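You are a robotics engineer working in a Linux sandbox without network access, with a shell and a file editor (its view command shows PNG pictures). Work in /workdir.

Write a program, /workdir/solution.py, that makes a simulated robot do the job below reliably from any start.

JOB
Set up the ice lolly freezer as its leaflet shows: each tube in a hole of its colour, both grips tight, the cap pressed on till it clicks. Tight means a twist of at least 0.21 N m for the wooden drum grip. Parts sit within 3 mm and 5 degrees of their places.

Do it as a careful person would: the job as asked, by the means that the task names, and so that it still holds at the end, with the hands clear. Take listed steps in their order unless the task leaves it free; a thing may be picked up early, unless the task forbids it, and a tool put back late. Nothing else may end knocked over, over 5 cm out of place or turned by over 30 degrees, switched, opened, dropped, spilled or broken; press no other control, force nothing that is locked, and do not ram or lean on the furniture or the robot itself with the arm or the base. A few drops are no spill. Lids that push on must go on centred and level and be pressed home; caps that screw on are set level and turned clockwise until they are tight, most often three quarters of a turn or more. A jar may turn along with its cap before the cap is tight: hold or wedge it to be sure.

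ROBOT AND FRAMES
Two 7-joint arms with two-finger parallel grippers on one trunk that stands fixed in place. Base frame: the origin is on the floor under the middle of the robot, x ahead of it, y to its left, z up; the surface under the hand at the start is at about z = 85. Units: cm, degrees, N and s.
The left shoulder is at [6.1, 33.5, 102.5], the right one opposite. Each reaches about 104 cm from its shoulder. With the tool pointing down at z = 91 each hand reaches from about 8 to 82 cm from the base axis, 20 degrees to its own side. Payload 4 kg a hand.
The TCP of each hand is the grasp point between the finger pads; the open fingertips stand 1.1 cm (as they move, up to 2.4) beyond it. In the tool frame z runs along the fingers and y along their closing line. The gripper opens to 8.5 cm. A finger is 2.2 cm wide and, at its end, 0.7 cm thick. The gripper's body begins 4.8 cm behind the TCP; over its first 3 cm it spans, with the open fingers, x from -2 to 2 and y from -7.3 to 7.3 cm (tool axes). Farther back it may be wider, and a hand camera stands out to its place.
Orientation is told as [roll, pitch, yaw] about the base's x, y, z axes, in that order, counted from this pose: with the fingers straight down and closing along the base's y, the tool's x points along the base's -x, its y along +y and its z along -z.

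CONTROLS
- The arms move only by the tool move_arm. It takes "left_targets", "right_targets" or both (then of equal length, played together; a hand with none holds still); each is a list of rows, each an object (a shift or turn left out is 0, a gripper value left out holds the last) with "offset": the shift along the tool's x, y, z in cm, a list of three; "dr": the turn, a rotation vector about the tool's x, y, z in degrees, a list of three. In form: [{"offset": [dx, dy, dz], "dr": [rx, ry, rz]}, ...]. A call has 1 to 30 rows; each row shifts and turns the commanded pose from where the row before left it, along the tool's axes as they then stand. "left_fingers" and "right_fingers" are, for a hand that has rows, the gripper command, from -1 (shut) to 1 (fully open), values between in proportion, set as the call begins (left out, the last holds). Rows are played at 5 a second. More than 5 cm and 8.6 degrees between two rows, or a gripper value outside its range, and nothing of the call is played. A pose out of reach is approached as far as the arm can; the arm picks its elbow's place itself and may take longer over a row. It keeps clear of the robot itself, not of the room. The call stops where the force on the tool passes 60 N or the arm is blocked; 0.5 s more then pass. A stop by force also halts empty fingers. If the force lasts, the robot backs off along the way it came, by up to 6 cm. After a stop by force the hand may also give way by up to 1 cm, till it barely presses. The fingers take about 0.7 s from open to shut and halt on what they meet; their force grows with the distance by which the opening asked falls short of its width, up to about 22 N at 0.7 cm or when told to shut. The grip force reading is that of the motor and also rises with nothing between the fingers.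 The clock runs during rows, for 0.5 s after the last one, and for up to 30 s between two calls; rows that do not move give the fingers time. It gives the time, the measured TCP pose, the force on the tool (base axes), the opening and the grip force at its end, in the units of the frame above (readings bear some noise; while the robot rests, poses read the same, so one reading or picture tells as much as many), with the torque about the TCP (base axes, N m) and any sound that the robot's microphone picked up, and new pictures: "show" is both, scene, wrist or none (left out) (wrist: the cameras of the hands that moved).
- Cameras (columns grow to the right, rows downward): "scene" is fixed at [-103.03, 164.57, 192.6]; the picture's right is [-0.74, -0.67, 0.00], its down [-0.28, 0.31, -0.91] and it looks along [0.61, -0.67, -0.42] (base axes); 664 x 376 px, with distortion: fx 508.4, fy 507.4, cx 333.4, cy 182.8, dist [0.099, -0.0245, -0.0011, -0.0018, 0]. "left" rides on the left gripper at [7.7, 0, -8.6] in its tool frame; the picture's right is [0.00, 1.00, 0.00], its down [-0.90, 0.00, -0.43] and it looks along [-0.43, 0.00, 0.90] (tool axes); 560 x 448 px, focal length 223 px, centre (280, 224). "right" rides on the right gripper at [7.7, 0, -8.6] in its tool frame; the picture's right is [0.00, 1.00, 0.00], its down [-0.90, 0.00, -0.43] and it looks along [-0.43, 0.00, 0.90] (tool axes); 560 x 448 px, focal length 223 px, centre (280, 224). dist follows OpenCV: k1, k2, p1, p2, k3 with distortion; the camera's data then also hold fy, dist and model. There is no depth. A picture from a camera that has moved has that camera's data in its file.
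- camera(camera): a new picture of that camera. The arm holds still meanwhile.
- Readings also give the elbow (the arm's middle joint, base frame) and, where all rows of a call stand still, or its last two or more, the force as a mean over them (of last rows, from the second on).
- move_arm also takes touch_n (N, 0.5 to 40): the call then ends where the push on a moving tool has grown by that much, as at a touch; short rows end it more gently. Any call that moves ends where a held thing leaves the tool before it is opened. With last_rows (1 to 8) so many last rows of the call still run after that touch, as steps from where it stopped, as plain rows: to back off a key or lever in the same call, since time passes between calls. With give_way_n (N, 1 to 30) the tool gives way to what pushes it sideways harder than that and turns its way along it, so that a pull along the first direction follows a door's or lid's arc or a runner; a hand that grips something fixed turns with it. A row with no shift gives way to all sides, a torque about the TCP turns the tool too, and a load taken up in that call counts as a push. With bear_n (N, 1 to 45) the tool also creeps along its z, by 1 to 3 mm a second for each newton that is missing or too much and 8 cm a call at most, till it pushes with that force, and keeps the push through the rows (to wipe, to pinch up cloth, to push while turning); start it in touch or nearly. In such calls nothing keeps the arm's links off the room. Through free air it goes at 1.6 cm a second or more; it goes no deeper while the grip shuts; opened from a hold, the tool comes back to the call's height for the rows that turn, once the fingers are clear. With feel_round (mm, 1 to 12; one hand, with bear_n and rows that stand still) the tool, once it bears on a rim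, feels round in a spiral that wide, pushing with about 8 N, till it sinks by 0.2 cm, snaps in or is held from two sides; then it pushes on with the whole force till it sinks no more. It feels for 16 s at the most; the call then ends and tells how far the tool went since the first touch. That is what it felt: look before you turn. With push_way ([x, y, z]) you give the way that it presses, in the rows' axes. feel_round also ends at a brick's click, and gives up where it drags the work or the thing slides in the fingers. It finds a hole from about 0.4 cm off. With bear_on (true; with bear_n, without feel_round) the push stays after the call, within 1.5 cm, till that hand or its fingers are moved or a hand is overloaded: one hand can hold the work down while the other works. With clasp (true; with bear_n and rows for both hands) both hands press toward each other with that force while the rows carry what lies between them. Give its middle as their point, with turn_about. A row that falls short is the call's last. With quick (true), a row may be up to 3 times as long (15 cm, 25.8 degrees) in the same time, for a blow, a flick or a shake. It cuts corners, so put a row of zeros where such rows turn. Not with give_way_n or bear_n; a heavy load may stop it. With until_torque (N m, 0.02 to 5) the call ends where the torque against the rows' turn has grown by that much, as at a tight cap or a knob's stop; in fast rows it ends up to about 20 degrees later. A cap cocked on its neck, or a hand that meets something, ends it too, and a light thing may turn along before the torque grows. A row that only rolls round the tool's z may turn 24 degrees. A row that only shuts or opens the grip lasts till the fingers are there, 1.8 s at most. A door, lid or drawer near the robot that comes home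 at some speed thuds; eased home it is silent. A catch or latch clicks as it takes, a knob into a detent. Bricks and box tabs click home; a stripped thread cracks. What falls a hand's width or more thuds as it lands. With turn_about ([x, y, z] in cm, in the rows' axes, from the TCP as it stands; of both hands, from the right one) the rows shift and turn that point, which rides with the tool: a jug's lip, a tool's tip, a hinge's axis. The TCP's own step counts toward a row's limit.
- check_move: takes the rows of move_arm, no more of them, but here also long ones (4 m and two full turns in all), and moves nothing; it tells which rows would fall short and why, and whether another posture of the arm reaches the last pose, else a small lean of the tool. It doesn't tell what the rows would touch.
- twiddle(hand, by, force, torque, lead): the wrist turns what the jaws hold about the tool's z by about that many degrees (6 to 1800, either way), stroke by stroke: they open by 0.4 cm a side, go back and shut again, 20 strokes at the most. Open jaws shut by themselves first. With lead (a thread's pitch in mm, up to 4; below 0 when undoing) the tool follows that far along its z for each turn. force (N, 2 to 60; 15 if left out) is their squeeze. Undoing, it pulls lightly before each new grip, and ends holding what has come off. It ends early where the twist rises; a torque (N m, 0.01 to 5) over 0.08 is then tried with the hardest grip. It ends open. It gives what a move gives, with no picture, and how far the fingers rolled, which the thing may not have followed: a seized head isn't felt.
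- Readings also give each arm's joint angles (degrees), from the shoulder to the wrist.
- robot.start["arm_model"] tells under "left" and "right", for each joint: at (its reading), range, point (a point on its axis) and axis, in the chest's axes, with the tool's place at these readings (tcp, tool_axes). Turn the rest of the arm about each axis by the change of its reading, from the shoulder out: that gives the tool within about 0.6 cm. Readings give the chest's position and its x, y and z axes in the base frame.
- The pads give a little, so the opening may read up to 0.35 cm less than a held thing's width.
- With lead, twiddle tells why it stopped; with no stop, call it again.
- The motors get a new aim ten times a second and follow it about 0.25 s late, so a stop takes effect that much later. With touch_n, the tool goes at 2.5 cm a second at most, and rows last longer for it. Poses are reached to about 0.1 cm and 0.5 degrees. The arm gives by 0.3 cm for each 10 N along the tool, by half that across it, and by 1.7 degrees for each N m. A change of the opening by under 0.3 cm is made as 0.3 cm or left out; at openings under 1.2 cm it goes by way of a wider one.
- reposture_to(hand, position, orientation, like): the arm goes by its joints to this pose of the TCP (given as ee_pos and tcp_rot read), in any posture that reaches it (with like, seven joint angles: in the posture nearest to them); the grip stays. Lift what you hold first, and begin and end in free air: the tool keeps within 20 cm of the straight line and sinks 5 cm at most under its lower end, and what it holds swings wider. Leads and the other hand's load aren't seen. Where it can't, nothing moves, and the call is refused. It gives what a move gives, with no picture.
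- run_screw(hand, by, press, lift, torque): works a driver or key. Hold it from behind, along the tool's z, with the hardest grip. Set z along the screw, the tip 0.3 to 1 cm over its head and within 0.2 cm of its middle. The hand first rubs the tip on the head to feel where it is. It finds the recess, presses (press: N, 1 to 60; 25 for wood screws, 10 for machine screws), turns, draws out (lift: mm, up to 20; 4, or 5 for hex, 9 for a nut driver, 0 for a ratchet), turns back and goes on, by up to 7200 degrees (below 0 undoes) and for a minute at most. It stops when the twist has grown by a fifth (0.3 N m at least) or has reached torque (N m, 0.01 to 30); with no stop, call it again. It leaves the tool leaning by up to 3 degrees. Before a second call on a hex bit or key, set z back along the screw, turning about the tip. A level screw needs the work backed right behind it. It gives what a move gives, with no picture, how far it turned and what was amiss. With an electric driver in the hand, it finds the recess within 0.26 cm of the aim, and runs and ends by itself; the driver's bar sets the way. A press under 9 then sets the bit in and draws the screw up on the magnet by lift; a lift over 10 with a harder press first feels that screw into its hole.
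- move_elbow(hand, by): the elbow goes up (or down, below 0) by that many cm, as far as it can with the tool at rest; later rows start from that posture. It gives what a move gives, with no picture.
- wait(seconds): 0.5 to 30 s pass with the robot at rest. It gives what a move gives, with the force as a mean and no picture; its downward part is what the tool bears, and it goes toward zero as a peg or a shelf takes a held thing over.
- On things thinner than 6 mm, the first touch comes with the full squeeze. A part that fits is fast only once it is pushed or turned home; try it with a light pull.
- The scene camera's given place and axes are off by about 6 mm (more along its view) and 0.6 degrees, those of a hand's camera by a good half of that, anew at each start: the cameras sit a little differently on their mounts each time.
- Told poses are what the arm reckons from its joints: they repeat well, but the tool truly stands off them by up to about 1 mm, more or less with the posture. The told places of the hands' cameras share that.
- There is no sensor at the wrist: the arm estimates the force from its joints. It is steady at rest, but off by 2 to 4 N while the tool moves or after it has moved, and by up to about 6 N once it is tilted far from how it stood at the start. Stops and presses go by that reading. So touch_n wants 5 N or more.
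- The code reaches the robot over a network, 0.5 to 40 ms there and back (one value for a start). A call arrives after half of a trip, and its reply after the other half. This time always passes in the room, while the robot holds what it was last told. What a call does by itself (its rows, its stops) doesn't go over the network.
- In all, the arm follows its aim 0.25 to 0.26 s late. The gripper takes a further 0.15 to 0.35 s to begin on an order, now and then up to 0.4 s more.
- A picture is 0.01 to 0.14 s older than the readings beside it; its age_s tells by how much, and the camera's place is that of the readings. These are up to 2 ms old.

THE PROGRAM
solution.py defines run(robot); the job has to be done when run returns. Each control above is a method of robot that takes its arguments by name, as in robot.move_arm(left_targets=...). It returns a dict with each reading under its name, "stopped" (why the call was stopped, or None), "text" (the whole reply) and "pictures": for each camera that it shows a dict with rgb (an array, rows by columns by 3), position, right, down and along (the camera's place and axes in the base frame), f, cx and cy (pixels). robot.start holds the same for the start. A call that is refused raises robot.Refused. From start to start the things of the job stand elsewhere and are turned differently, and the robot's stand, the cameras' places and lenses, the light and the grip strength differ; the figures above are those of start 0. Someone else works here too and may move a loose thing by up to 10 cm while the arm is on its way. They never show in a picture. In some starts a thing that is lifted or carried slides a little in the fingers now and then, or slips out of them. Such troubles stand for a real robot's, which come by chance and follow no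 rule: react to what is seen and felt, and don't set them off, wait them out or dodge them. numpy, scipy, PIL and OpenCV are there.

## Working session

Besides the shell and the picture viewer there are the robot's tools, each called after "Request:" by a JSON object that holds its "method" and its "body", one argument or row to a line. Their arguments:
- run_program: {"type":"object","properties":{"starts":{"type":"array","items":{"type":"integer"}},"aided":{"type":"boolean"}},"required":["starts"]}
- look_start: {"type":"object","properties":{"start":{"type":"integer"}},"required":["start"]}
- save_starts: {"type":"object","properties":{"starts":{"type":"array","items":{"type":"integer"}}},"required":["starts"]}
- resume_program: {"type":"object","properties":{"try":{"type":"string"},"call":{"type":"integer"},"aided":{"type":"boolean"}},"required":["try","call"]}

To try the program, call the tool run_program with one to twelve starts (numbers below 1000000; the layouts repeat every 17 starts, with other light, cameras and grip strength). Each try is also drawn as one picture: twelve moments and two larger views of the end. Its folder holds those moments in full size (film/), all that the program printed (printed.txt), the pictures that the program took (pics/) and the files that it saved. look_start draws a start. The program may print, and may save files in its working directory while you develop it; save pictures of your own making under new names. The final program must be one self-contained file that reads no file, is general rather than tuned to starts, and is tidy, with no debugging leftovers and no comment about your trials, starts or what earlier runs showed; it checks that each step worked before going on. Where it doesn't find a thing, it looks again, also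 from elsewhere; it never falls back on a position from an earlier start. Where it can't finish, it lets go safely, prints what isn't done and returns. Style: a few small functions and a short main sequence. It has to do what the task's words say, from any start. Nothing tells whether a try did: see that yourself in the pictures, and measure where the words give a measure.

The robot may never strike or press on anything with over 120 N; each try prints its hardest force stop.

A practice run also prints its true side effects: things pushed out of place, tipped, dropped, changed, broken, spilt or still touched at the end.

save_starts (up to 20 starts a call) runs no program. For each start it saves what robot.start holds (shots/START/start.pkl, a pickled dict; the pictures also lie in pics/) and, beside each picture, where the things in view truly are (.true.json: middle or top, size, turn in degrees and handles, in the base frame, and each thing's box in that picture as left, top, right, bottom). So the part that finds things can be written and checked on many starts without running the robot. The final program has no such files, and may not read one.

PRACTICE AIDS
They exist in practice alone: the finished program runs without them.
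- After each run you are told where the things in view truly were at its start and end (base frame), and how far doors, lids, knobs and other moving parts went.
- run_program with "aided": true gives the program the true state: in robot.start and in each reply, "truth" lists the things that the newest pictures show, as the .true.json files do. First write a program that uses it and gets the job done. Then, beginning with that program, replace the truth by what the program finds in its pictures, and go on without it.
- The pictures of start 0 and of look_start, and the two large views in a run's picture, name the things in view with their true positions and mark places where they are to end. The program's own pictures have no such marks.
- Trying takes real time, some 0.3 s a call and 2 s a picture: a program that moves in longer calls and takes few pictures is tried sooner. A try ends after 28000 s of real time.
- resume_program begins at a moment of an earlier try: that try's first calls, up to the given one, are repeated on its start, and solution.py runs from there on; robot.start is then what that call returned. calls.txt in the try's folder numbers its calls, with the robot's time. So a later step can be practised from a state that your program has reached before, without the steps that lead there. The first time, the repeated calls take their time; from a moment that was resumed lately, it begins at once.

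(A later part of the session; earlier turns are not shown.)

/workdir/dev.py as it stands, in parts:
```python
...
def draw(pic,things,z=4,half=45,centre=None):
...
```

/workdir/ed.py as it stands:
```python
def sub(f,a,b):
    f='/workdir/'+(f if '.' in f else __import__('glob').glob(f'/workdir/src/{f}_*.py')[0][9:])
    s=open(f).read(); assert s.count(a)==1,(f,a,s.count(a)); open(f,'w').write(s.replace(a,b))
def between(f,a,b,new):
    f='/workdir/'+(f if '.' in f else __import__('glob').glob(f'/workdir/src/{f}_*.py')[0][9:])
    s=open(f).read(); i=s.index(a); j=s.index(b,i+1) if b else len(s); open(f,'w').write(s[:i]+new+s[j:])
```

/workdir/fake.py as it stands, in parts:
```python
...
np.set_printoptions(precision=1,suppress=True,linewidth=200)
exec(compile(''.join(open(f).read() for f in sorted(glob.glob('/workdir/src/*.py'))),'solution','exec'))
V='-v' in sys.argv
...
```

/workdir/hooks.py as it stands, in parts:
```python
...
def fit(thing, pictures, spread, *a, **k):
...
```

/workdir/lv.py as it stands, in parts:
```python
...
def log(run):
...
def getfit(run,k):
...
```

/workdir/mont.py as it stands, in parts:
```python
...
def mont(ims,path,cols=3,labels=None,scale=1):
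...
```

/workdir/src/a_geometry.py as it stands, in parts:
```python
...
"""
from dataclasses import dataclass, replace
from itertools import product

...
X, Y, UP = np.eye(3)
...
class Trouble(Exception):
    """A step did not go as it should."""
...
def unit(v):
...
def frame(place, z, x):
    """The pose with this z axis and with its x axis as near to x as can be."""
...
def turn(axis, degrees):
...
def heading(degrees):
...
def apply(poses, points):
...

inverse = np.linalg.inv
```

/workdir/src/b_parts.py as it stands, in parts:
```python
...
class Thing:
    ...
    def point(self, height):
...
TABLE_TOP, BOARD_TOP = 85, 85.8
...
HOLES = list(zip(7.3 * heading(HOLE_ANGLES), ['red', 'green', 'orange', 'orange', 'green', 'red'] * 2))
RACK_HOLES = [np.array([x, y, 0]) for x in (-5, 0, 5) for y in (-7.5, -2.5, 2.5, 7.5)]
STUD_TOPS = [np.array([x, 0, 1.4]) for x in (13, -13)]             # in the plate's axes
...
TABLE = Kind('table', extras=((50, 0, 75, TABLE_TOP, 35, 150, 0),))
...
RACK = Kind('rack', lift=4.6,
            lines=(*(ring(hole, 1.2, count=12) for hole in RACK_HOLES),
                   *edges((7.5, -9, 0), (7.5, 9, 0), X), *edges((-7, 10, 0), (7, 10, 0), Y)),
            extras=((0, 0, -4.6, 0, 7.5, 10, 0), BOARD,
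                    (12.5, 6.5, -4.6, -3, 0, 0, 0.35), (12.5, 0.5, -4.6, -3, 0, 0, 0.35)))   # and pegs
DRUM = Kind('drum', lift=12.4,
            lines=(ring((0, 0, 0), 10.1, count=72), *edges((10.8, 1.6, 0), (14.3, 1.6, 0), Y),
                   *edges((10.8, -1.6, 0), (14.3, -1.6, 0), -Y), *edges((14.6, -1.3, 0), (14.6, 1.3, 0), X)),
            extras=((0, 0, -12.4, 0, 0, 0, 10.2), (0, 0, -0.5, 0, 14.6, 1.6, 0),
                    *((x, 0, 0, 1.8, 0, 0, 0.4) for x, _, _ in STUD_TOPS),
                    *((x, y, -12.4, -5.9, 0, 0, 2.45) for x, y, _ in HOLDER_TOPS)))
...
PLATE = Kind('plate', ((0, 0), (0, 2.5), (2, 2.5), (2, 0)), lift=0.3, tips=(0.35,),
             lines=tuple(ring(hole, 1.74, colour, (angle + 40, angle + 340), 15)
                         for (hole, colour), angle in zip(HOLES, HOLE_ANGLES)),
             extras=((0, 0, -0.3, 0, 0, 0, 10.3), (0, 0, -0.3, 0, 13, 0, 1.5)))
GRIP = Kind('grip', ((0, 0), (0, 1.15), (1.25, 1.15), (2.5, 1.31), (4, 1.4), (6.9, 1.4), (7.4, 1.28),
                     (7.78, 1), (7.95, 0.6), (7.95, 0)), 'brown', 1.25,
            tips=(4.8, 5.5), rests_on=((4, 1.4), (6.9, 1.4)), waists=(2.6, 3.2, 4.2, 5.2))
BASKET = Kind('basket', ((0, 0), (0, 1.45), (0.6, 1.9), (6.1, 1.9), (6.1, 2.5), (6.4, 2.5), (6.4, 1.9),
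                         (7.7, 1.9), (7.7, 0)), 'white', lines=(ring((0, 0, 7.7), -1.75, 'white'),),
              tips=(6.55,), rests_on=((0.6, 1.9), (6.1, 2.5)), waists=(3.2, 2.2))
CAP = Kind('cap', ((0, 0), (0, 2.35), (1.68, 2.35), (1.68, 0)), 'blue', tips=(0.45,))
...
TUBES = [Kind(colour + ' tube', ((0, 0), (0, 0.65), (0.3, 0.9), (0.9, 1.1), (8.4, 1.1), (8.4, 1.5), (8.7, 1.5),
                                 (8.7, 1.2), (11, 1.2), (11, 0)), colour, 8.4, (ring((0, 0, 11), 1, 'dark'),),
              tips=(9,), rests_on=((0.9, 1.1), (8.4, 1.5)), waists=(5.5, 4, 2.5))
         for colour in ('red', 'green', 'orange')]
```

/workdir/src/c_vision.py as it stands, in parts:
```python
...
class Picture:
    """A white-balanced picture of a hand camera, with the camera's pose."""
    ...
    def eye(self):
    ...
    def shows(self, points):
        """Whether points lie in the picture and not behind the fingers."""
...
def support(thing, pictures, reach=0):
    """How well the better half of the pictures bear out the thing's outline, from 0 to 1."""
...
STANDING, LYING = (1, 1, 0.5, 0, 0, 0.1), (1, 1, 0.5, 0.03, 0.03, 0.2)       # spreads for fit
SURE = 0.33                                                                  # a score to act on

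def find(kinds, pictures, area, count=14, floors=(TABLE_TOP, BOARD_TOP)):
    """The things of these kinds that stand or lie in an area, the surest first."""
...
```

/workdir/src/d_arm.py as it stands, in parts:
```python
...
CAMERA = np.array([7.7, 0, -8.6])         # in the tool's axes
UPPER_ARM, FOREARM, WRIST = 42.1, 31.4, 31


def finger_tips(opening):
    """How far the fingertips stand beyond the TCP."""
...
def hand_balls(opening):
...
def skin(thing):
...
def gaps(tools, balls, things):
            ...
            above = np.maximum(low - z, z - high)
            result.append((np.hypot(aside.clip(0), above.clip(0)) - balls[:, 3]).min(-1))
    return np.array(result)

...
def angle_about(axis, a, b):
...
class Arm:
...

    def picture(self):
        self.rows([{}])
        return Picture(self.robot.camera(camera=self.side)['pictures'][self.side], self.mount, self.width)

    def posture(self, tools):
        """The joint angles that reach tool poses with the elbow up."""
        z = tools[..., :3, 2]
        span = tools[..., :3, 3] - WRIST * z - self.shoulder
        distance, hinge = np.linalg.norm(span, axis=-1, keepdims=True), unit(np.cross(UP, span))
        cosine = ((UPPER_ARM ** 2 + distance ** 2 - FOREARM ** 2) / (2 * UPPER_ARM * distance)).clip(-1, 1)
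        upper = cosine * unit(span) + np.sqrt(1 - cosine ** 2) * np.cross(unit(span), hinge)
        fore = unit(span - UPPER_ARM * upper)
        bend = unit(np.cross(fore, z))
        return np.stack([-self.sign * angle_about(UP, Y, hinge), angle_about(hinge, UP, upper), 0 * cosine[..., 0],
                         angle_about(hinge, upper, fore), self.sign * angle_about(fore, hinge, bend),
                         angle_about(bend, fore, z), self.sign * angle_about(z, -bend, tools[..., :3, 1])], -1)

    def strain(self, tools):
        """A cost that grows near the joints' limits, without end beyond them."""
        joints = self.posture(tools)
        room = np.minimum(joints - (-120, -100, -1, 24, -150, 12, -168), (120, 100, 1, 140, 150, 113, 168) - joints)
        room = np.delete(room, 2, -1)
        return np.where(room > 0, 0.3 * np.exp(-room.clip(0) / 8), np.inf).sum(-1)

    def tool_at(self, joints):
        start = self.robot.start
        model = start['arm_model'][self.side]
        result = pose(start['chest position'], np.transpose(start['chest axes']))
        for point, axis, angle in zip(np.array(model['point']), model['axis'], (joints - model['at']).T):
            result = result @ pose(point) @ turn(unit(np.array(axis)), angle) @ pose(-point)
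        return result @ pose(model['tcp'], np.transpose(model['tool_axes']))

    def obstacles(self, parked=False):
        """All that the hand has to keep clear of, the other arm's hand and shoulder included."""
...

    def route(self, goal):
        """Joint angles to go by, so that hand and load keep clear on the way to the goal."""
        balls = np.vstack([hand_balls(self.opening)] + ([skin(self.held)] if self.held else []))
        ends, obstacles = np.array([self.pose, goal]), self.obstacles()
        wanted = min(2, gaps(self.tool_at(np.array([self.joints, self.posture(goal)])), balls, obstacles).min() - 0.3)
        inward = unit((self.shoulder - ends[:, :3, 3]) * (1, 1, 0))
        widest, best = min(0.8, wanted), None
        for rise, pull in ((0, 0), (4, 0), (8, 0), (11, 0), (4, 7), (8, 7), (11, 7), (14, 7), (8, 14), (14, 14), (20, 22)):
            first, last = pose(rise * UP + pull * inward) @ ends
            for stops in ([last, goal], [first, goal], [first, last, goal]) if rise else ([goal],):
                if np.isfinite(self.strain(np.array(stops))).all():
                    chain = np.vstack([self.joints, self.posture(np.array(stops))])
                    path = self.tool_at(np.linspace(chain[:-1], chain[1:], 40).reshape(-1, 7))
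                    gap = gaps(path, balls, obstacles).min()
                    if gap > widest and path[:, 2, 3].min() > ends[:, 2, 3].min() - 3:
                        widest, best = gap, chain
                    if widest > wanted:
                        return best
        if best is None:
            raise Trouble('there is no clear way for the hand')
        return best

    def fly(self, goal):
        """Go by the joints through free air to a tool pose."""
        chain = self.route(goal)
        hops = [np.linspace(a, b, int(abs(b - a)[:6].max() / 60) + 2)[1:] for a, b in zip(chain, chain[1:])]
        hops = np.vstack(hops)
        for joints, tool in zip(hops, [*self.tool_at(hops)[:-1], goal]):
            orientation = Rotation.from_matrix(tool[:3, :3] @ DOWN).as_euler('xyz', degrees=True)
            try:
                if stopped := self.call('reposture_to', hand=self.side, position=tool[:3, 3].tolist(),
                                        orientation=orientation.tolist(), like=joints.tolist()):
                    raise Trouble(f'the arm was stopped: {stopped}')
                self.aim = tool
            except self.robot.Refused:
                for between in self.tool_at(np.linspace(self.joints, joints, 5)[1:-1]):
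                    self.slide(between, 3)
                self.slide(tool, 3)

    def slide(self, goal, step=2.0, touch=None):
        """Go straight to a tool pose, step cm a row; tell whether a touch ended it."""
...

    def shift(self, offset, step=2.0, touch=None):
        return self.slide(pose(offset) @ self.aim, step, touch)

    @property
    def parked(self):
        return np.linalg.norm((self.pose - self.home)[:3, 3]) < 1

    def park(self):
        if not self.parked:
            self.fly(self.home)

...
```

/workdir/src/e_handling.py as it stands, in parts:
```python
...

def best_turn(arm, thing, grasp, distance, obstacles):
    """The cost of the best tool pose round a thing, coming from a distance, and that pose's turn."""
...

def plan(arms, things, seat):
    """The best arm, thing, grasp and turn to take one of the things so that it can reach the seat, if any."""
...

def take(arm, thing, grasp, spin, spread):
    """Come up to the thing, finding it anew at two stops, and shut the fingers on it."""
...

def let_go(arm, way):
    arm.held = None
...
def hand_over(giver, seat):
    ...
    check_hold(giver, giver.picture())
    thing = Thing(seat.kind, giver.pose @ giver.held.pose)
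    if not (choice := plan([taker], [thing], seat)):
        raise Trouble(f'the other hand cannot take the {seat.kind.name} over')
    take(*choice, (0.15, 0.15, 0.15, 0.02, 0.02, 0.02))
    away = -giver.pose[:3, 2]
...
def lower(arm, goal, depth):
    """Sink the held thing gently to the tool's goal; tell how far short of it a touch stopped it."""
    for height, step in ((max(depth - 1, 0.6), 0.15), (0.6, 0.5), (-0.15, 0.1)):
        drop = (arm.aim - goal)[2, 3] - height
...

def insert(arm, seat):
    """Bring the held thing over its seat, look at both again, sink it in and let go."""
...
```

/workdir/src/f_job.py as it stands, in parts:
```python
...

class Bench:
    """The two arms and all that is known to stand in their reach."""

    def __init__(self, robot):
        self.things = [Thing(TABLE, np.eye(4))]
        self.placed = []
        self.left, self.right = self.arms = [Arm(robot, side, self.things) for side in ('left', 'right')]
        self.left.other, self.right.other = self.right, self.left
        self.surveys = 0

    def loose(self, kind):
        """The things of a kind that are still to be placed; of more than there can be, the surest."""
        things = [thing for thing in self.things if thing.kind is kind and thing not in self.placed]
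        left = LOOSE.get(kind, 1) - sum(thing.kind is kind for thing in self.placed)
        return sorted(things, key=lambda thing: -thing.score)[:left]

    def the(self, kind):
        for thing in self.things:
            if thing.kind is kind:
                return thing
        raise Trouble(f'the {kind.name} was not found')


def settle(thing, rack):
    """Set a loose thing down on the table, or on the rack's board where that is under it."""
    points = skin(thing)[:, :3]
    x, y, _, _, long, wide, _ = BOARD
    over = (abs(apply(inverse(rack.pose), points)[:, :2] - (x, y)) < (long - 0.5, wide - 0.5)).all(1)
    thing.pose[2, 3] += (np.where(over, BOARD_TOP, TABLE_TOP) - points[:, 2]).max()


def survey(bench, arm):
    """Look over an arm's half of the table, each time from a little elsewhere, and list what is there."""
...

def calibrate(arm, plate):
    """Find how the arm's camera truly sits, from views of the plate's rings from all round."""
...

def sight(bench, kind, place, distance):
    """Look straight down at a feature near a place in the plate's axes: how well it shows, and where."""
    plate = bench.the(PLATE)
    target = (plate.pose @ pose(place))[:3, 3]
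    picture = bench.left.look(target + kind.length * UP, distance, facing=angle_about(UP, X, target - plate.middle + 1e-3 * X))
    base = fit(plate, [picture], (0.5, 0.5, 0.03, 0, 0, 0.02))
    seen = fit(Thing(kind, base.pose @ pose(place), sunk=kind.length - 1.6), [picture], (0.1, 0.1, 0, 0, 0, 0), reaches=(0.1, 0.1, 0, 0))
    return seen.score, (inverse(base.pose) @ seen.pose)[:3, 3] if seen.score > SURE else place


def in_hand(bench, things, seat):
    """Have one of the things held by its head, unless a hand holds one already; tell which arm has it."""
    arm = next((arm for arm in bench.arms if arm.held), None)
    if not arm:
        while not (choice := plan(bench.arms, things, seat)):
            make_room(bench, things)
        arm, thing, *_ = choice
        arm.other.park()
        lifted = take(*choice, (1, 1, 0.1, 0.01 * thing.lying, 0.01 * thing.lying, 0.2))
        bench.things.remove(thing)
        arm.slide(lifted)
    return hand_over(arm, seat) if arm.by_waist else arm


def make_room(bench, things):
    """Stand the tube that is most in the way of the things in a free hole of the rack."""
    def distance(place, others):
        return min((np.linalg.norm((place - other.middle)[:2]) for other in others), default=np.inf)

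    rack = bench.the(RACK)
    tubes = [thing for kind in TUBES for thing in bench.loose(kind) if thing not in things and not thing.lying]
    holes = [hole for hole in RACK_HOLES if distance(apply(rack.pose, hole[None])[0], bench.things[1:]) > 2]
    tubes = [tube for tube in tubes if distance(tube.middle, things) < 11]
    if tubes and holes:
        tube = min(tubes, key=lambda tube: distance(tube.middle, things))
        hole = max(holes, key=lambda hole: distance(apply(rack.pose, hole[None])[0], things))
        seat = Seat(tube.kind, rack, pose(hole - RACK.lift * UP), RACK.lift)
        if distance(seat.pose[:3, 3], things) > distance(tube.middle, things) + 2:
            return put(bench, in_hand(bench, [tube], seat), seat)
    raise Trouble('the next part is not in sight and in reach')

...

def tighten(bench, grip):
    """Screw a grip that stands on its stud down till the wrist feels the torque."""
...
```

```bash
cd /workdir; cp -r src o2/src016; python - <<'E'
from ed import *
sub('a','''inverse = np.linalg.inv
''','''def strides(path):
    """The shifts and rotation vectors from each pose of a path to the next, in that pose's axes."""
    steps = inverse(path[:-1]) @ path[1:]
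    return steps[:, :3, 3], Rotation.from_matrix(steps[:, :3, :3]).as_rotvec(degrees=True)


inverse, norm = np.linalg.inv, partial(np.linalg.norm, axis=-1)
''')
sub('a','from itertools import product','from functools import partial\nfrom itertools import product')
sub('d','''            result.append((np.hypot(aside.clip(0), above.clip(0)) - balls[:, 3]).min(-1))
''','''            gap = np.hypot(aside.clip(0), above.clip(0)) + np.maximum(aside, above).clip(max=0)
            result.append((gap - balls[:, 3]).min(-1))
''')
between('d','    def picture(self):','    def obstacles(','''    def picture(self):
        self.rows([{}])
        self.aim = self.pose
        return Picture(self.robot.camera(camera=self.side)['pictures'][self.side], self.mount, self.width)

    def posture(self, tools):
        """The joint angles that reach tool poses with the elbow up, without the third, which is 0 then."""
        z = tools[..., :3, 2]
        span = tools[..., :3, 3] - WRIST * z - self.shoulder
        distance, hinge = norm(span, keepdims=True), unit(np.cross(UP, span))
        cosine = ((UPPER_ARM ** 2 + distance ** 2 - FOREARM ** 2) / (2 * UPPER_ARM * distance)).clip(-1, 1)
        upper = cosine * unit(span) + np.sqrt(1 - cosine ** 2) * np.cross(unit(span), hinge)
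        fore = unit(span - UPPER_ARM * upper)
        bend = unit(np.cross(fore, z))
        return np.stack([angle_about(UP, Y, hinge), angle_about(hinge, UP, upper), angle_about(hinge, upper, fore),
                         angle_about(fore, hinge, bend), angle_about(bend, fore, z),
                         angle_about(z, -bend, tools[..., :3, 1])], -1)

    def tool_at(self, postures):
        result = pose(self.shoulder)
        for axis, angle, length in zip((UP, Y, Y, UP, Y, UP), postures.T, (0, UPPER_ARM, FOREARM, 0, WRIST, 0)):
            result = result @ turn(axis, angle) @ pose(length * UP)
        return result @ turn(UP, 180)

    def strain(self, tools):
        """A cost that grows near the joints' limits, without end beyond them."""
        joints = self.posture(tools)
        room = np.minimum(joints - (-120, -100, 24, -150, 12, -168), (120, 100, 140, 150, 113, 168) - joints)
        return np.where(room > 0, 0.3 * np.exp(-room.clip(0) / 8), np.inf).sum(-1)

''')
between('d','    def route(self, goal):','    def shift(self','''    def route(self, goal):
        """Postures to go by, so that hand and load keep clear, the more so the farther they are from the ends."""
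        balls = np.vstack([hand_balls(self.opening)] + [skin(thing) for thing in [self.held] if thing])
        ends, obstacles = np.array([self.aim, goal]), self.obstacles() + [self.other.load] * bool(self.other.held)
        at_ends = gaps(ends, balls, obstacles)[:, None] - 0.25
        inward = unit((self.shoulder - ends[:, :3, 3]) * (1, 1, 0))
        start = self.posture(self.aim)
        start[-1] += 360 * round((self.sign * self.joints[-1] - start[-1]) / 360)
        least, best = np.inf, None
        for rise, pull in DETOURS:
            first, last = pose(rise * UP + pull * inward) @ ends
            for stops in ([last, goal], [first, goal], [first, last, goal]) if rise else ([goal],):
                if np.isfinite(self.strain(np.array(stops))).all():
                    chain = np.vstack([start, self.posture(np.array(stops))])
                    path = self.tool_at(np.linspace(chain[:-1], chain[1:], 40).reshape(-1, 6))
                    gap, far = gaps(path, balls, obstacles), norm(path[:, None, :3, 3] - ends[:, :3, 3])
                    needed, wanted = ((at_ends + growth * far).min(-1).clip(max=most)
                                      for growth, most in ((0.02, 0.8), (0.2, 3)))
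                    lack = (wanted - gap).max()
                    if lack < least - 0.1 and (gap > needed).all() and path[:, 2, 3].min() > ends[:, 2, 3].min() - 3:
                        least, best = lack, chain
                    if least < 0.1:
                        return best
        if best is None:
            raise Trouble('there is no clear way for the hand')
        return best

    def follow(self, path, touch=None):
        """Play tool poses as rows; tell whether a touch ended it."""
        rows = [{'offset': shift.tolist(), 'dr': spin.tolist()}
                for shift, spin in zip(*strides(np.concatenate([[self.aim], path])))]
        for first in range(0, len(rows), 30):
            if stopped := self.rows(rows[first:first + 30], **({'touch_n': touch} if touch else {})):
                if touch:
                    return True
                raise Trouble(f'the arm was stopped: {stopped}')
        self.aim = path[-1]
        if norm((self.pose - self.aim)[:3, 3]) > (1.5 if touch else 0.8):
            self.aim = self.pose
            raise Trouble('the hand fell short')
        return False

    def fly(self, goal):
        """Go through free air to a tool pose, the joints turning evenly."""
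        if abs(self.joints[2]) > 20:
            self.call('move_elbow', hand=self.side, by=25)
        chain = self.route(goal)
        for start, end in zip(chain, chain[1:]):
            shifts, spins = strides(self.tool_at(np.linspace(start, end, 21)))
            count = int(20 * max(norm(shifts).max() / 4, norm(spins).max() / 7.5)) + 1
            self.follow(self.tool_at(np.linspace(start, end, count + 1)[1:]))

    def slide(self, goal, step=2.0, touch=None):
        """Go straight to a tool pose, step cm a row; tell whether a touch ended it."""
        (shift,), (spin,) = strides(np.array([self.aim, goal]))
        shares = np.linspace(0, 1, int(max(norm(shift) / step, norm(spin) / 4)) + 2)[1:]
        return self.follow(self.aim @ pose(np.outer(shares, shift)) @ turn(spin, shares), touch)

''')
sub('d','''    @property
    def parked(self):''','''    @property
    def load(self):
        """The held thing, in the base frame."""
        return replace(self.held, pose=self.pose @ self.held.pose)

    @property
    def parked(self):''')
sub('d','''UPPER_ARM, FOREARM, WRIST = 42.1, 31.4, 31
''','''UPPER_ARM, FOREARM, WRIST = 42.1, 31.4, 31
DETOURS = ((0, 0), (4, 0), (8, 0), (11, 0), (4, 7), (8, 7), (11, 7), (14, 7),
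           (8, 14), (14, 14), (20, 22))   # up, and in toward the shoulder
''')
import re,glob
for f in glob.glob('src/*.py'):
    s=open(f).read()
    if 'a_geo' in f: continue
    s=re.sub(r'np\.linalg\.norm\(([^\n]*?), axis=-?1\)',r'norm(\1)',s)
    s=s.replace('np.linalg.norm(','norm(')
    open(f,'w').write(s)
E
grep -n "norm(" src/*.py | cut -c1-170
```

```text
src/a_geometry.py:26:    return v / (np.linalg.norm(v, axis=-1, keepdims=True) + 1e-12)
src/c_vision.py:72:    passing = norm(points[:, :2] + reach[..., None] * rays[:, :2])
src/c_vision.py:103:    width = max(0.9, reach * picture.focus / norm(points - picture.eye).mean())
src/c_vision.py:108:    jump = norm(strip[:, 5:-3] - strip[:, 3:-5])
src/c_vision.py:109:    skew = norm(left - right)[:, 4:-4]
src/c_vision.py:211:    names, size = sorted(set(colours) - {None}), norm(points).max()
src/c_vision.py:262:    return norm(a[:, None] - b).min() < 0.6 * (one.kind.girth + other.kind.girth)
src/d_arm.py:106:        distance, hinge = norm(span, keepdims=True), unit(np.cross(UP, span))
src/d_arm.py:148:                    gap, far = gaps(path, balls, obstacles), norm(path[:, None, :3, 3] - ends[:, :3, 3])
src/d_arm.py:170:        if norm((self.pose - self.aim)[:3, 3]) > (1.5 if touch else 0.8):
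src/d_arm.py:182:            count = int(20 * max(norm(shifts).max() / 4, norm(spins).max() / 7.5)) + 1
src/d_arm.py:188:        shares = np.linspace(0, 1, int(max(norm(shift) / step, norm(spin) / 4)) + 2)[1:]
src/d_arm.py:201:        return norm((self.pose - self.home)[:3, 3]) < 1
src/f_job.py:113:        return min((norm((place - other.middle)[:2]) for other in others), default=np.inf)
src/f_job.py:135:    if seen.score < 0.75 * SURE or norm(seen.middle - thing.middle) > 0.45 or seen.pose[2, 2] < np.cos(np.radians(1.2)):cp: cannot stat 'o2/src016': Not a directory
```

```bash
cd /workdir; mkdir -p bak; python - <<'E'
from ed import *
sub('a','np.linalg.norm(v, axis=-1, keepdims=True)','norm(v, keepdims=True)')
sub('e','''    @property
    def pose(self):
        return self.base.pose @ self.place

''','''    @property
    def pose(self):
        return self.base.pose @ self.place

    @property
    def hover(self):
        """How high over the seat the thing is clear of the base."""
        return max(self.depth, -self.place[2, 3]) + 3

''')
between('e','def best_turn(','def plan(','''def best_turn(arm, thing, grasp, distance, obstacles, view=None):
    """The cost of the best tool pose round a thing, coming from a distance, and that pose's turn.

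    The camera should be on the side toward view, where that point is given.
    """
    on_floor = thing.lying and not arm.other.held
    spins = np.arange(0, 360, 180 if thing.kind is PLATE or on_floor else 15)
    tools = thing.pose @ turn(UP, spins) @ inverse(grasp.hold)
    path = pose(np.multiply.outer((0, 0.12, 0.25, 0.45, 0.7, 1), distance * way_off(thing, tools))) @ tools
    side = -0.01 * X if view is None else 0.02 * (view - thing.middle) * (1, 1, 0)
    cost = arm.strain(path).max(0) + norm(side) - tools[:, :3, 0] @ side
    balls = hand_balls(grasp.width + SLACK)
    if on_floor:
        cost += np.where(gaps(path[2:], skin(Thing(thing.kind, grasp.hold)), obstacles).min((0, 1)) > 0, 0, np.inf)
    free = np.isfinite(cost)
    if free.any():
        cost[free] += crowding(path[:, free], balls, obstacles).max(0)
    return cost.min(), turn(UP, spins[cost.argmin()])


def seat_turn(arm, seat, grasp):
    return best_turn(arm, Thing(seat.kind, seat.pose), grasp, seat.hover, arm.things, seat.base.middle)


''')
between('e','def take(','def let_go','''@contextmanager
def retreat(arm, way, tool):
    """After trouble among things, the hand draws back along a way, as far as a tool pose."""
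    try:
        yield
    except Trouble:
        arm.shift((tool - arm.aim)[:3, 3] @ way * way)
        raise


def take(arm, thing, grasp, spin):
    """Come up to the thing, finding it anew at two stops, shut the fingers on it, and lift it if it is loose."""
    def tool(distance):
        there = thing.pose @ spin @ inverse(grasp.hold)
        return pose(distance * way_off(thing, there)) @ there

    loose, tilt = thing in arm.things, 0.01 * (thing.pose[2, 2] < 0.999)
    spread = (1, 1, 0.1, tilt, tilt, 0.2) if loose else (0.15, 0.15, 0.15, 0.02, 0.02, 0.02)
    arm.fly(tool(HOVER))
    arm.fingers(grasp.width + SLACK)
    pictures = []
    with retreat(arm, way_off(thing, arm.aim), arm.aim):
        for distance in (4, 0):
            pictures.append(arm.picture())
            seen = fit(thing, pictures, spread)
            if support(seen, pictures[-1:]) < LIKELY:
                thing.score = 0
                raise Trouble(f'the {thing.kind.name} is not where it was')
            thing.pose = seen.pose
            if arm.slide(tool(distance), *((2.0, None) if distance else (0.5, 8))):
                raise Trouble(f'the fingers met something on the way to the {thing.kind.name}')
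        arm.fingers(0)
        if abs(arm.width - grasp.width) > 0.4:
            arm.fingers(grasp.width + SLACK)
            raise Trouble(f'the fingers did not shut on the {thing.kind.name}')
        arm.held, arm.by_waist = Thing(thing.kind, inverse(arm.pose) @ thing.pose @ spin), grasp.by_waist
        arm.held.pose[1, 3] = 0
        if loose:
            arm.things.remove(thing)
            arm.slide(tool(HOVER))


def check_hold(arm, picture):
    """Find how the held thing sits in the fingers now: it may have slid or swung between the pads."""
    def slid(sag, swing):
        pads = pose((0, 0, finger_tips(arm.opening) - FINGER))
        moved = pose(-sag * UP) @ arm.pose @ pads @ turn(Y, swing) @ inverse(pads) @ arm.held.pose
        return replace(arm.held, pose=moved)

    def best_of(sags, swings, count):
        starts = sorted((slid(*pair) for pair in product(sags, swings)), key=lambda start: -support(start, [picture], 0.15))
        return max((fit(start, [picture], (0.15, 0.02, 0.3, 0.003, 0.03, 0.03), arm.pose[:3, :3], (0.15, 0.1, 0, 0))
                    for start in starts[:count]), key=lambda thing: thing.score)

    best = best_of([0], [0], 1)
    for margin, swings in ((0.06, (0, 4, -4, 9, -9)), (0.12, range(-60, 61, 4))):
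        other = best_of((0, 0.4, 0.8, 1.2, 1.7), swings, 3)
        if other.score > max(best.score + margin, LIKELY):
            best = other
    if best.score > LIKELY:
        arm.held.pose = inverse(arm.pose) @ best.pose


''')
sub('e','''    thing = Thing(seat.kind, giver.pose @ giver.held.pose)
    if not (choice := plan([taker], [thing], seat)):''','''    if not (choice := plan([taker], [giver.load], seat)):''')
sub('e','take(*choice, (0.15, 0.15, 0.15, 0.02, 0.02, 0.02))','take(*choice)')
between('e','def insert(arm, seat):',None,'''def close_up(plate, picture):
    """The plate as a close picture has it, going by the rings that are in view."""
    rings = tuple(line for line in PLATE.lines if picture.shows(apply(plate.pose, line[0])).mean() > 0.5)
    if len(rings) < 2:
        return plate
    seen = fit(replace(plate, kind=replace(PLATE, lines=rings)), [picture], (0.5, 0.5, 0.03, 0, 0, 0.02))
    if seen.score < LIKELY:
        raise Trouble('the plate is not where it was')
    return replace(seen, kind=PLATE)


def insert(arm, seat):
    """Bring the held thing over its seat, look at both again, sink it in and let go.

    Gives the seat as it was seen, and two pictures of it from the way out.
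    """
    arm.other.park()
    for _ in range(3):
        cost, spin = seat_turn(arm, seat, Grasp(arm.held.pose, arm.opening))
        if np.isinf(cost):
            raise Trouble(f'the hand cannot bring the {seat.kind.name} to its place')
        arm.fly(pose(seat.hover * UP) @ seat.pose @ spin @ inverse(arm.held.pose))
        picture = arm.picture()
        check_hold(arm, picture)
        if norm((arm.load.pose - seat.pose @ spin)[:3, 2]) < 0.1:
            break
    if seat.base.kind is PLATE:
        seat = replace(seat, base=close_up(seat.base, picture))
    goal = seat.pose @ spin @ inverse(arm.held.pose)
    with retreat(arm, UP, pose(seat.hover * UP) @ goal):
        arm.slide(pose((seat.hover - 2.5) * UP) @ goal, 1)
        if lower(arm, goal, seat.depth) > 0.45:
            arm.rows([{}] * 2, bear_n=7, feel_round=4, push_way=(-UP @ arm.pose[:3, :3]).tolist())
            arm.aim = arm.pose
            if lower(arm, goal, seat.depth) > 0.45:
                raise Trouble(f'the {seat.kind.name} does not go in')
    let_go(arm, 4 * UP)
    pictures = [arm.picture()]
    arm.slide(pose(max(seat.hover, 7) * UP) @ goal)
    return seat, pictures + [arm.picture()]
''')
sub('e','''    for height, step in ((max(depth - 1, 0.6), 0.15), (0.6, 0.5), (-0.15, 0.1)):''','''    for height, step in ((depth + 0.5, 0.5), (max(depth - 1, 0.6), 0.15), (0.6, 0.5), (-0.15, 0.1)):''')
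sub('a','from dataclasses','from contextlib import contextmanager\nfrom dataclasses')
sub('c','''SURE = 0.33                                                                  # a score to act on''','''SURE, LIKELY = 0.33, 0.25        # scores to act on: for a thing that is searched for, and one that is expected''')
E
cat src/f_job.py | sed -n 1,5p; sed -n 1,12p src/e_handling.py
```

```text
# ------------------------------------------------------------------ the job

LOOSE = {GRIP: 2, BASKET: 1, CAP: 1, CUP: 1, **dict.fromkeys(TUBES, 4)}


# ------------------------------------------------------------------ taking and placing

FINGER = 1.1              # half a finger's width
SLACK = 1.1               # the fingers open this much wider than what they take or let go of
HOVER = 12.5              # the hand comes down on a loose thing, and lifts it, by this much
HANDOVER = np.array([38, 0, 118])


@dataclass
class Seat:
    """Where a kind belongs: its pose in the axes of a base, and how far it is sunk into that."""
```

```bash
cd /workdir; for r in 016_start0 016_start1 016_start4 016_start9; do grep "install ->" runs/$r/printed.txt | awk '{printf "%s:%s ", $4, $(NF-1)}'; echo; done
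export OMP_NUM_THREADS=1; python - <<'E'
from lv import *
# scores of seats that are still empty, in the right arm's calibration views
for run in ('016_start0','016_start4','016_start9'):
    L=log(run)['fits']; ks=[k for k,f in enumerate(L) if f['kind']=='plate' and len(f['pics'])==7]
    s,e,P,_=getfit(run,ks[-1]); out=[]
    for kind,place,depth in [(t,h-8.4*UP,8.4) for t in TUBES for h,c in HOLES if c==t.colour]+[(BASKET,-4.1*UP,6.1),(CAP,2.6*UP,1),(GRIP,STUD_TOPS[0]-.9*UP,.9),(GRIP,STUD_TOPS[1]-.9*UP,.9)]:
        th=Thing(kind,e.pose@pose(place),sunk=depth if depth>3 else -np.inf)
        r=[fit(th,Q,(0.3,0.3,0.3,0,0,0.03)) for Q in (P[:2],P[2:5])]
        out.append(f"{kind.name[:3]} {r[0].score:.2f}/{r[1].score:.2f}")
    print(run,*out)
E
```

```text
plate:s0.78 grip:s0.43 grip:s0.61 basket:s0.38 cap:s0.72 red:s0.52 red:s0.55 red:s0.59 red:s0.48 green:s0.54 green:s0.49 green:s0.51 green:s0.42 orange:s0.49 orange:s0.47 orange:s0.55 orange:s0.53 
plate:s0.77 grip:s0.56 
plate:s0.72 grip:s0.50 grip:s0.56 basket:s0.34 cap:s0.70 red:s0.52 red:s0.54 red:s0.55 red:s0.50 green:s0.45 green:s0.55 green:s0.50 
plate:s0.76 
016_start0 red 0.26/0.13 red 0.16/0.14 red 0.20/0.20 red 0.28/0.22 gre 0.24/0.20 gre 0.15/0.16 gre 0.22/0.21 gre 0.30/0.20 ora 0.24/0.18 ora 0.24/0.16 ora 0.18/0.18 ora 0.18/0.20 bas 0.22/0.23 cap 0.04/0.04 gri 0.10/0.10 gri 0.00/0.09
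016_start4 red 0.23/0.15 red 0.17/0.14 red 0.18/0.19 red 0.27/0.21 gre 0.12/0.19 gre 0.14/0.12 gre 0.21/0.19 gre 0.26/0.18 ora 0.23/0.15 ora 0.20/0.14 ora 0.16/0.17 ora 0.17/0.16 bas 0.21/0.23 cap 0.03/0.03 gri 0.09/0.09 gri 0.00/0.09
016_start9 red 0.20/0.17 red 0.15/0.14 red 0.17/0.13 red 0.21/0.18 gre 0.18/0.16 gre 0.13/0.19 gre 0.19/0.19 gre 0.28/0.18 ora 0.21/0.16 ora 0.12/0.16 ora 0.17/0.17 ora 0.18/0.19 bas 0.23/0.23 cap 0.03/0.04 gri 0.08/0.08 gri 0.00/0.08
```

```bash
cd /workdir; export OMP_NUM_THREADS=1; grep -h "sight ->" runs/016_start[04]/printed.txt | head -8; python - <<'E'
from lv import *
ims=[]
for run in ('016_start0','016_start4'):
    L=log(run)['fits']; ks=[k for k,f in enumerate(L) if f['kind']=='basket' and f['sunk']>0]
    for k in ks:
        s,e,P,sp=getfit(run,k)
        print(run,k,len(P),[ (u,round(fit(replace(s,sunk=u),P,sp).score,2)) for u in (6.1,6.35,6.45,7,7.6)])
        if run=='016_start4': ims+=[draw(p,[e],z=3,half=60) for p in P]
    ks=[k for k,f in enumerate(L) if f['kind']=='plate' and len(f['pics'])==7]
    s,e,P,_=getfit(run,ks[-1])
    for Q in (P[:1],P[:2],P[2:5]): print('  empty',[(u,round(fit(Thing(BASKET,e.pose@pose(-4.1*UP),sunk=u),Q,(0.3,0.3,0.3,0,0,0.03)).score,2)) for u in (6.1,6.35,6.45,7,7.6)])
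ims.append(draw(P[0],[],z=3,half=60) if 0 else draw(P[1],[Thing(BASKET,e.pose@pose(-4.1*UP),sunk=7.6)],z=3,half=60))
mont(ims,'v/a.png',cols=4)
E
```

```text
[302] sight -> 0.52 [-12.99  -0.05   1.4 ] (0.1s)
[482] sight -> 0.52 [13.   -0.01  1.4 ] (0.1s)
[741] sight -> 0.30 [-0.  -0.  -4.1] (0.1s)
[1319] sight -> 0.59 [ 8.9  -8.91 -6.2 ] (0.1s)
[1329] sight -> 0.05 [-8.84  8.84 -6.2 ] (0.1s)
[1374] sight -> 0.59 [ 8.9  -8.91 -6.2 ] (0.3s)
[1384] sight -> 0.04 [-8.84  8.84 -6.2 ] (0.1s)
[1431] sight -> 0.61 [ 8.91 -8.92 -6.2 ] (0.4s)
016_start0 50 2 [(6.1, np.float64(0.37)), (6.35, np.float64(0.35)), (6.45, np.float64(0.38)), (7, np.float64(0.39)), (7.6, np.float64(0.41))]
016_start0 52 1 [(6.1, np.float64(0.3)), (6.35, np.float64(0.3)), (6.45, np.float64(0.32)), (7, np.float64(0.32)), (7.6, np.float64(0.32))]
  empty [(6.1, np.float64(0.22)), (6.35, np.float64(0.24)), (6.45, np.float64(0.3)), (7, np.float64(0.31)), (7.6, np.float64(0.3))]
  empty [(6.1, np.float64(0.22)), (6.35, np.float64(0.21)), (6.45, np.float64(0.26)), (7, np.float64(0.26)), (7.6, np.float64(0.27))]
  empty [(6.1, np.float64(0.23)), (6.35, np.float64(0.26)), (6.45, np.float64(0.27)), (7, np.float64(0.27)), (7.6, np.float64(0.27))]
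016_start4 55 2 [(6.1, np.float64(0.34)), (6.35, np.float64(0.32)), (6.45, np.float64(0.37)), (7, np.float64(0.38)), (7.6, np.float64(0.38))]
016_start4 57 1 [(6.1, np.float64(0.2)), (6.35, np.float64(0.2)), (6.45, np.float64(0.28)), (7, np.float64(0.28)), (7.6, np.float64(0.28))]
  empty [(6.1, np.float64(0.18)), (6.35, np.float64(0.2)), (6.45, np.float64(0.27)), (7, np.float64(0.28)), (7.6, np.float64(0.28))]
  empty [(6.1, np.float64(0.21)), (6.35, np.float64(0.2)), (6.45, np.float64(0.26)), (7, np.float64(0.27)), (7.6, np.float64(0.27))]
  empty [(6.1, np.float64(0.23)), (6.35, np.float64(0.26)), (6.45, np.float64(0.27)), (7, np.float64(0.28)), (7.6, np.float64(0.28))]
```

View /workdir/v/a.png

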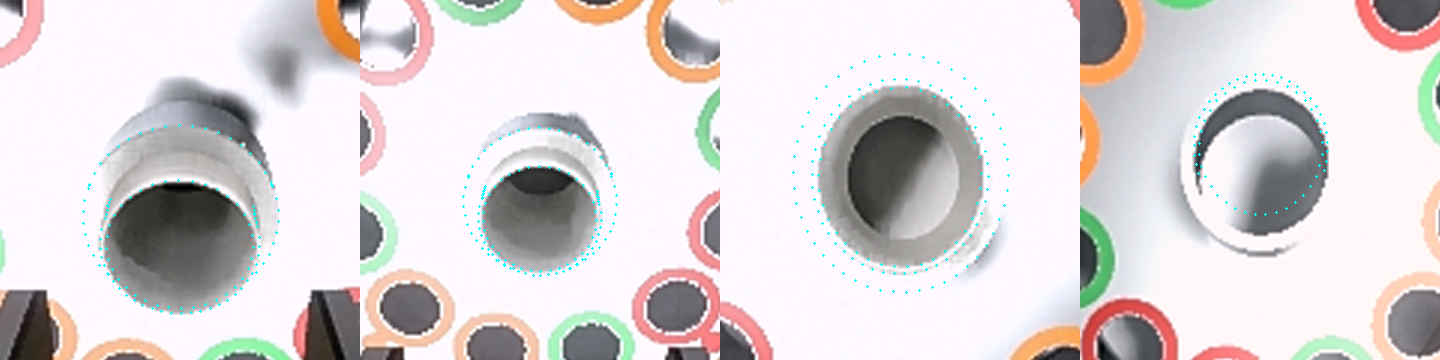

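```bash
cd /workdir; export OMP_NUM_THREADS=1; python - <<'E'
from lv import *
sp=(0.3,0.3,0.3,0,0,0.03)
def mouth(t): return replace(t,kind=replace(t.kind,colour=None))
for run in ('016_start0','016_start4'):
    L=log(run)['fits']; ks=[k for k,f in enumerate(L) if f['sunk']>3 and f['kind']!='holder']
    print(run,'seated',[f"{L[k]['kind'][:3]} {L[k]['score']:.2f}>{fit(mouth(getfit(run,k)[0]),getfit(run,k)[2],sp).score:.2f}" for k in ks])
    ks=[k for k,f in enumerate(L) if f['kind']=='plate' and len(f['pics'])==7]
    s,e,P,_=getfit(run,ks[-1]); out=[]
    for kind,place,depth in [(t,h-8.4*UP,8.4) for t in TUBES for h,c in HOLES if c==t.colour]+[(BASKET,-4.1*UP,6.1)]:
        th=mouth(Thing(kind,e.pose@pose(place),sunk=depth))
        out.append(kind.name[:3]+' '+'/'.join(f'{fit(th,Q,sp).score:.2f}' for Q in (P[:2],P[2:5],P[5:])))
    print('   empty',*out)
E
```

```text
016_start0 seated ['bas 0.38>0.58', 'bas 0.30>0.55', 'red 0.52>0.82', 'red 0.55>0.92', 'red 0.59>0.87', 'red 0.48>0.89', 'gre 0.54>0.86', 'gre 0.49>0.82', 'gre 0.51>0.91', 'gre 0.42>0.92', 'ora 0.49>0.89', 'ora 0.47>0.87', 'ora 0.55>0.87', 'ora 0.53>0.89']
   empty red 0.22/0.23/0.13 red 0.05/0.04/0.05 red 0.10/0.06/0.04 red 0.34/0.07/0.20 gre 0.25/0.14/0.10 gre 0.07/0.04/0.04 gre 0.07/0.11/0.04 gre 0.23/0.15/0.06 ora 0.23/0.15/0.12 ora 0.09/0.06/0.05 ora 0.07/0.23/0.05 ora 0.14/0.20/0.06 bas 0.22/0.23/0.16
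016_start4 seated ['bas 0.34>0.57', 'bas 0.20>0.50', 'red 0.52>0.85', 'red 0.54>0.77', 'red 0.55>0.89', 'red 0.50>0.84', 'gre 0.45>0.80', 'gre 0.55>0.82', 'gre 0.50>0.79']
   empty red 0.14/0.14/0.12 red 0.07/0.04/0.04 red 0.08/0.05/0.04 red 0.30/0.06/0.05 gre 0.13/0.05/0.07 gre 0.07/0.03/0.04 gre 0.06/0.07/0.04 gre 0.15/0.10/0.05 ora 0.19/0.04/0.06 ora 0.07/0.07/0.04 ora 0.05/0.15/0.04 ora 0.11/0.12/0.05 bas 0.22/0.19/0.15
```

```bash
cd /workdir; python - <<'E'
from ed import *
between('f','class Bench:','def settle(','''class Bench:
    """The two arms and all that is known to stand in their reach."""

    def __init__(self, robot):
        self.things, self.placed = [Thing(TABLE, np.eye(4))], []
        self.left, self.right = self.arms = [Arm(robot, side, self.things) for side in ('left', 'right')]
        self.left.other, self.right.other = self.right, self.left
        self.faults = (Trouble, robot.Refused)
        self.surveys = 0
        self.taken = None         # the thing last picked up, as it stood or lay
        self.tried = None         # the seat that a hand last went to fill

    @property
    def carrier(self):
        return next((arm for arm in self.arms if arm.held), None)

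    def loose(self, kind):
        """The things of a kind that are still to be placed; of more than there can be, the surest."""
        things = [thing for thing in self.things if thing.kind is kind and thing not in self.placed and thing.score]
        left = LOOSE.get(kind, 1) - sum(thing.kind is kind for thing in self.placed)
        return sorted(things, key=lambda thing: -thing.score)[:left]

    def the(self, kind):
        for thing in self.things:
            if thing.kind is kind:
                return thing
        raise Trouble(f'the {kind.name} was not found')


''')
between('f','def survey(','def calibrate(','''def track_freezer(bench, pictures, area):
    """If the freezer has been moved, move all that is on it likewise."""
    plate = bench.the(PLATE)
    for seen in find([PLATE], pictures, area, 2, [plate.pose[2, 3] - PLATE.lift])[:1]:
        seen.pose[2, 3] = plate.pose[2, 3]
        move = max(seen.pose @ turn(UP, (0, 180)) @ inverse(plate.pose), key=np.trace)
        if norm(seen.middle - plate.middle) > 0.3 or abs(move[0, 1]) > 0.02:
            for thing in bench.placed:
                thing.pose = move @ thing.pose


def survey(bench, arm):
    """Look over an arm's half of the table, each time from a little elsewhere, and list what is there."""
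    bench.surveys += 1
    rows, half = ((10, 34, 58), (24, 78)) if arm is bench.left else ((10, -14, -38), (-55, 24))
    spots = [(32, y) for y in rows] + [(52, y) for y in rows[::-1]]
    pictures = [arm.look((x, y, TABLE_TOP) + 3 * heading(137 * bench.surveys), 39) for x, y in spots]
    found = find(LOOSE, pictures, [(10, half[0]), (68, half[1])])
    area = (15, min(rows) - 15), (65, max(rows) + 15)
    if arm is bench.left and bench.placed:
        track_freezer(bench, pictures, area)
    else:
        for kind in (DRUM, PLATE) if arm is bench.left else (RACK,):
            found += find([kind], pictures, area, 2, [BOARD_TOP])[:1]
    for thing in found:
        if thing.kind is RACK and thing.pose[0, 0] < 0:
            thing.pose = thing.pose @ turn(UP, 180)
    stale = [thing for thing in bench.things[1:] if thing not in bench.placed + arm.other.found]
    bench.things[:] = [thing for thing in bench.things if thing not in stale] + found
    arm.found = found
    for thing, rack in product(found, bench.things):
        if thing.kind in LOOSE and rack.kind is RACK:
            rack.pose[2, 3] = BOARD_TOP + RACK.lift
            settle(thing, rack)


''')
between('f','def sight(','def tighten(','''def sight(bench, kind, place, distance):
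    """Look straight down at a feature near a place in the plate's axes: how well it shows, and where."""
    plate = bench.the(PLATE)
    target = (plate.pose @ pose(place))[:3, 3]
    picture = bench.left.look(target, distance, facing=angle_about(UP, X, target - plate.middle + 1e-3 * X))
    base = close_up(plate, picture)
    seen = fit(Thing(kind, base.pose @ pose(place)), [picture], (0.1, 0.1, 0, 0, 0, 0), reaches=(0.1, 0.1, 0, 0))
    return seen.score, (inverse(base.pose) @ seen.pose)[:3, 3] if seen.score > SURE else place


def apart(place, things):
    return min((norm((place - thing.middle)[:2]) for thing in things), default=np.inf)


def free_holes(bench, kind):
    seats = [Seat(kind, bench.the(RACK), pose(hole - RACK.lift * UP), RACK.lift) for hole in RACK_HOLES]
    return [seat for seat in seats if apart(seat.pose[:3, 3], bench.things[1:]) > 2]


def make_room(bench, things):
    """Stand the tube that is most in the way of the things in a free hole of the rack, farther off."""
    tubes = [thing for kind in TUBES for thing in bench.loose(kind) if thing not in things and not thing.lying]
    for tube in sorted(tubes, key=lambda tube: apart(tube.middle, things))[:1]:
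        for seat in sorted(free_holes(bench, tube.kind), key=lambda seat: -apart(seat.pose[:3, 3], things))[:1]:
            if apart(tube.middle, things) < min(11, apart(seat.pose[:3, 3], things) - 2):
                insert(in_hand(bench, [tube], seat), seat)
                return bench.things.append(replace(tube, pose=seat.pose))
    raise Trouble('the next part is not in sight and in reach')


def set_aside(bench):
    """Put the held thing down: a tube in the rack if it can be, anything else where it came from."""
    arm, taken = bench.carrier, bench.taken
    x, y, _ = taken.middle
    upright = pose((x, y, skin(taken)[:, 2].min() + taken.kind.lift))
    seats = [Seat(taken.kind, Thing(TABLE, taken.pose if arm.by_waist or not taken.lying else upright), np.eye(4), 8)]
    if taken.kind in TUBES and not arm.by_waist:
        seats = free_holes(bench, taken.kind)
    insert(arm, min(seats, key=lambda seat: seat_turn(arm, seat, Grasp(arm.held.pose, arm.opening))[0]))


def in_hand(bench, things, seat):
    """Have one of the things held by its head, unless a hand holds one already; tell which arm has it."""
    if not bench.carrier:
        while not (choice := plan(bench.arms, things, seat)):
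            make_room(bench, things)
        arm, bench.taken, *_ = choice
        arm.other.park()
        take(*choice)
    return hand_over(bench.carrier, seat) if bench.carrier.by_waist else bench.carrier


def seated(bench, seat, pictures):
    """Whether the pictures show the seat well filled. What they show there, well or not, is listed."""
    kind, tilt = seat.kind, 0.03 * (seat.kind is PLATE)
    due = Thing(replace(kind, colour=None) if kind.lines else kind, seat.pose, sunk=seat.depth * (seat.depth > 3))
    seen = replace(fit(due, pictures, (0.3, 0.3, 0.3, tilt, tilt, 0.03)), kind=kind)
    if seen.score < (1.25 * SURE if kind.lines else LIKELY):
        return False
    bench.things.append(seen)
    if norm(seen.middle - due.middle) > 0.45 or seen.pose[2, 2] < np.cos(np.radians(1.2)):
        return False
    bench.placed.append(seen if kind is PLATE else bench.things.pop() and replace(seen, pose=seat.pose))
    return True


def install(bench, seat):
    """Fill a seat with a loose thing of its kind; after trouble, first look whether one has landed there."""
    top = Thing(seat.kind, seat.pose).point(seat.kind.length)
    if bench.tried and not bench.carrier:
        bench.left.other.park()
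        if seated(bench, seat, [bench.left.look(top, 22, facing=facing) for facing in (0, 120, -120)]):
            return
    things = bench.loose(seat.kind)
    arm = in_hand(bench, [thing for thing in things if apart(top, [thing]) < 1.5] or things, seat)
    bench.tried = seat
    if not seated(bench, *insert(arm, seat)):
        raise Trouble(f'the {seat.kind.name} does not sit in its place')


''')
E
```

```text
(no output)
```

```bash
cd /workdir; grep -h "twiddl" runs/016_start0/printed.txt runs/016_start4/printed.txt | cut -c1-330; grep -h -A3 "check_hold lean" runs/016_start0/printed.txt | grep -c fit; grep -h "snap" runs/016_start[04]/printed.txt | cut -c1-250
```

```text
[410]     l twiddl 0  [ 35.5   31.07 106.19] F [1.  0.6 0.1] w 4.12 q [  5  -2   2 105   0  76 158] fingers rolled: 880.0 strokes: 6
[474]     l twiddl 0  [ 35.52  31.08 105.99] F [-0.6 -0.1  1.1] w 4.16 q [  1  -2  -3 106   0  75 -49] fingers rolled: 568.0 strokes: 6 stopped: the twist at the wrist rose to the torque asked for
[620]     l twiddl 0  [ 35.6    5.01 106.05] F [ 0.8 -1.2 -0.5] w 4.16 q [ 10  18 -45  88  14  79 148] fingers rolled: 880.0 strokes: 6
[676]     l twiddl 0  [ 35.5    5.05 105.8 ] F [-0.3  0.9  1. ] w 4.12 q [  3  22 -58  88  20  80 115] fingers rolled: 551.0 strokes: 5 stopped: the twist at the wrist rose to the torque asked for
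[452]     l twiddl 0  [ 35.5   30.96 105.96] F [-2.  -0.9  0.2] w 4.12 q [  0  -1  -4 105   0  76 146] fingers rolled: 870.0 strokes: 6
[517]     l twiddl 0  [ 35.48  30.98 105.92] F [-2.4  1.   0.1] w 4.08 q [  0  -1  -3 105   0  77 -44] fingers rolled: 579.0 strokes: 6 stopped: the twist at the wrist rose to the torque asked for
[663]     l twiddl 0  [ 35.44   5.02 106.2 ] F [-2.2  1.5  1.1] w 4.12 q [ 11  19 -46  86  14  81 148] fingers rolled: 880.0 strokes: 6
[719]     l twiddl 0  [ 35.47   4.97 106.08] F [-1.3 -0.6  0.3] w 4.08 q [  6  22 -55  86  18  82 105] fingers rolled: 551.0 strokes: 5 stopped: the twist at the wrist rose to the torque asked for
69
[792]     l move_a 25 {'touch_n': 25} [ 35.47  17.94 105.16] F [-0.4 -2.1  0.2] w 1.49 q [ 25   4  -3 102   0  74 123] heard: snap stopped in row 18 (left hand): the force on the tool changed by as much as was asked; the commanded pose now lies on th
[824]     l move_a 25 {'touch_n': 25} [ 35.51  17.8  105.08] F [-1.8  2.7  2.1] w 1.52 q [ 20   4  -8 102   1  74 122] heard: snap stopped in row 19 (left hand): the force on the tool changed by as much as was asked; the commanded pose now lies on th
```

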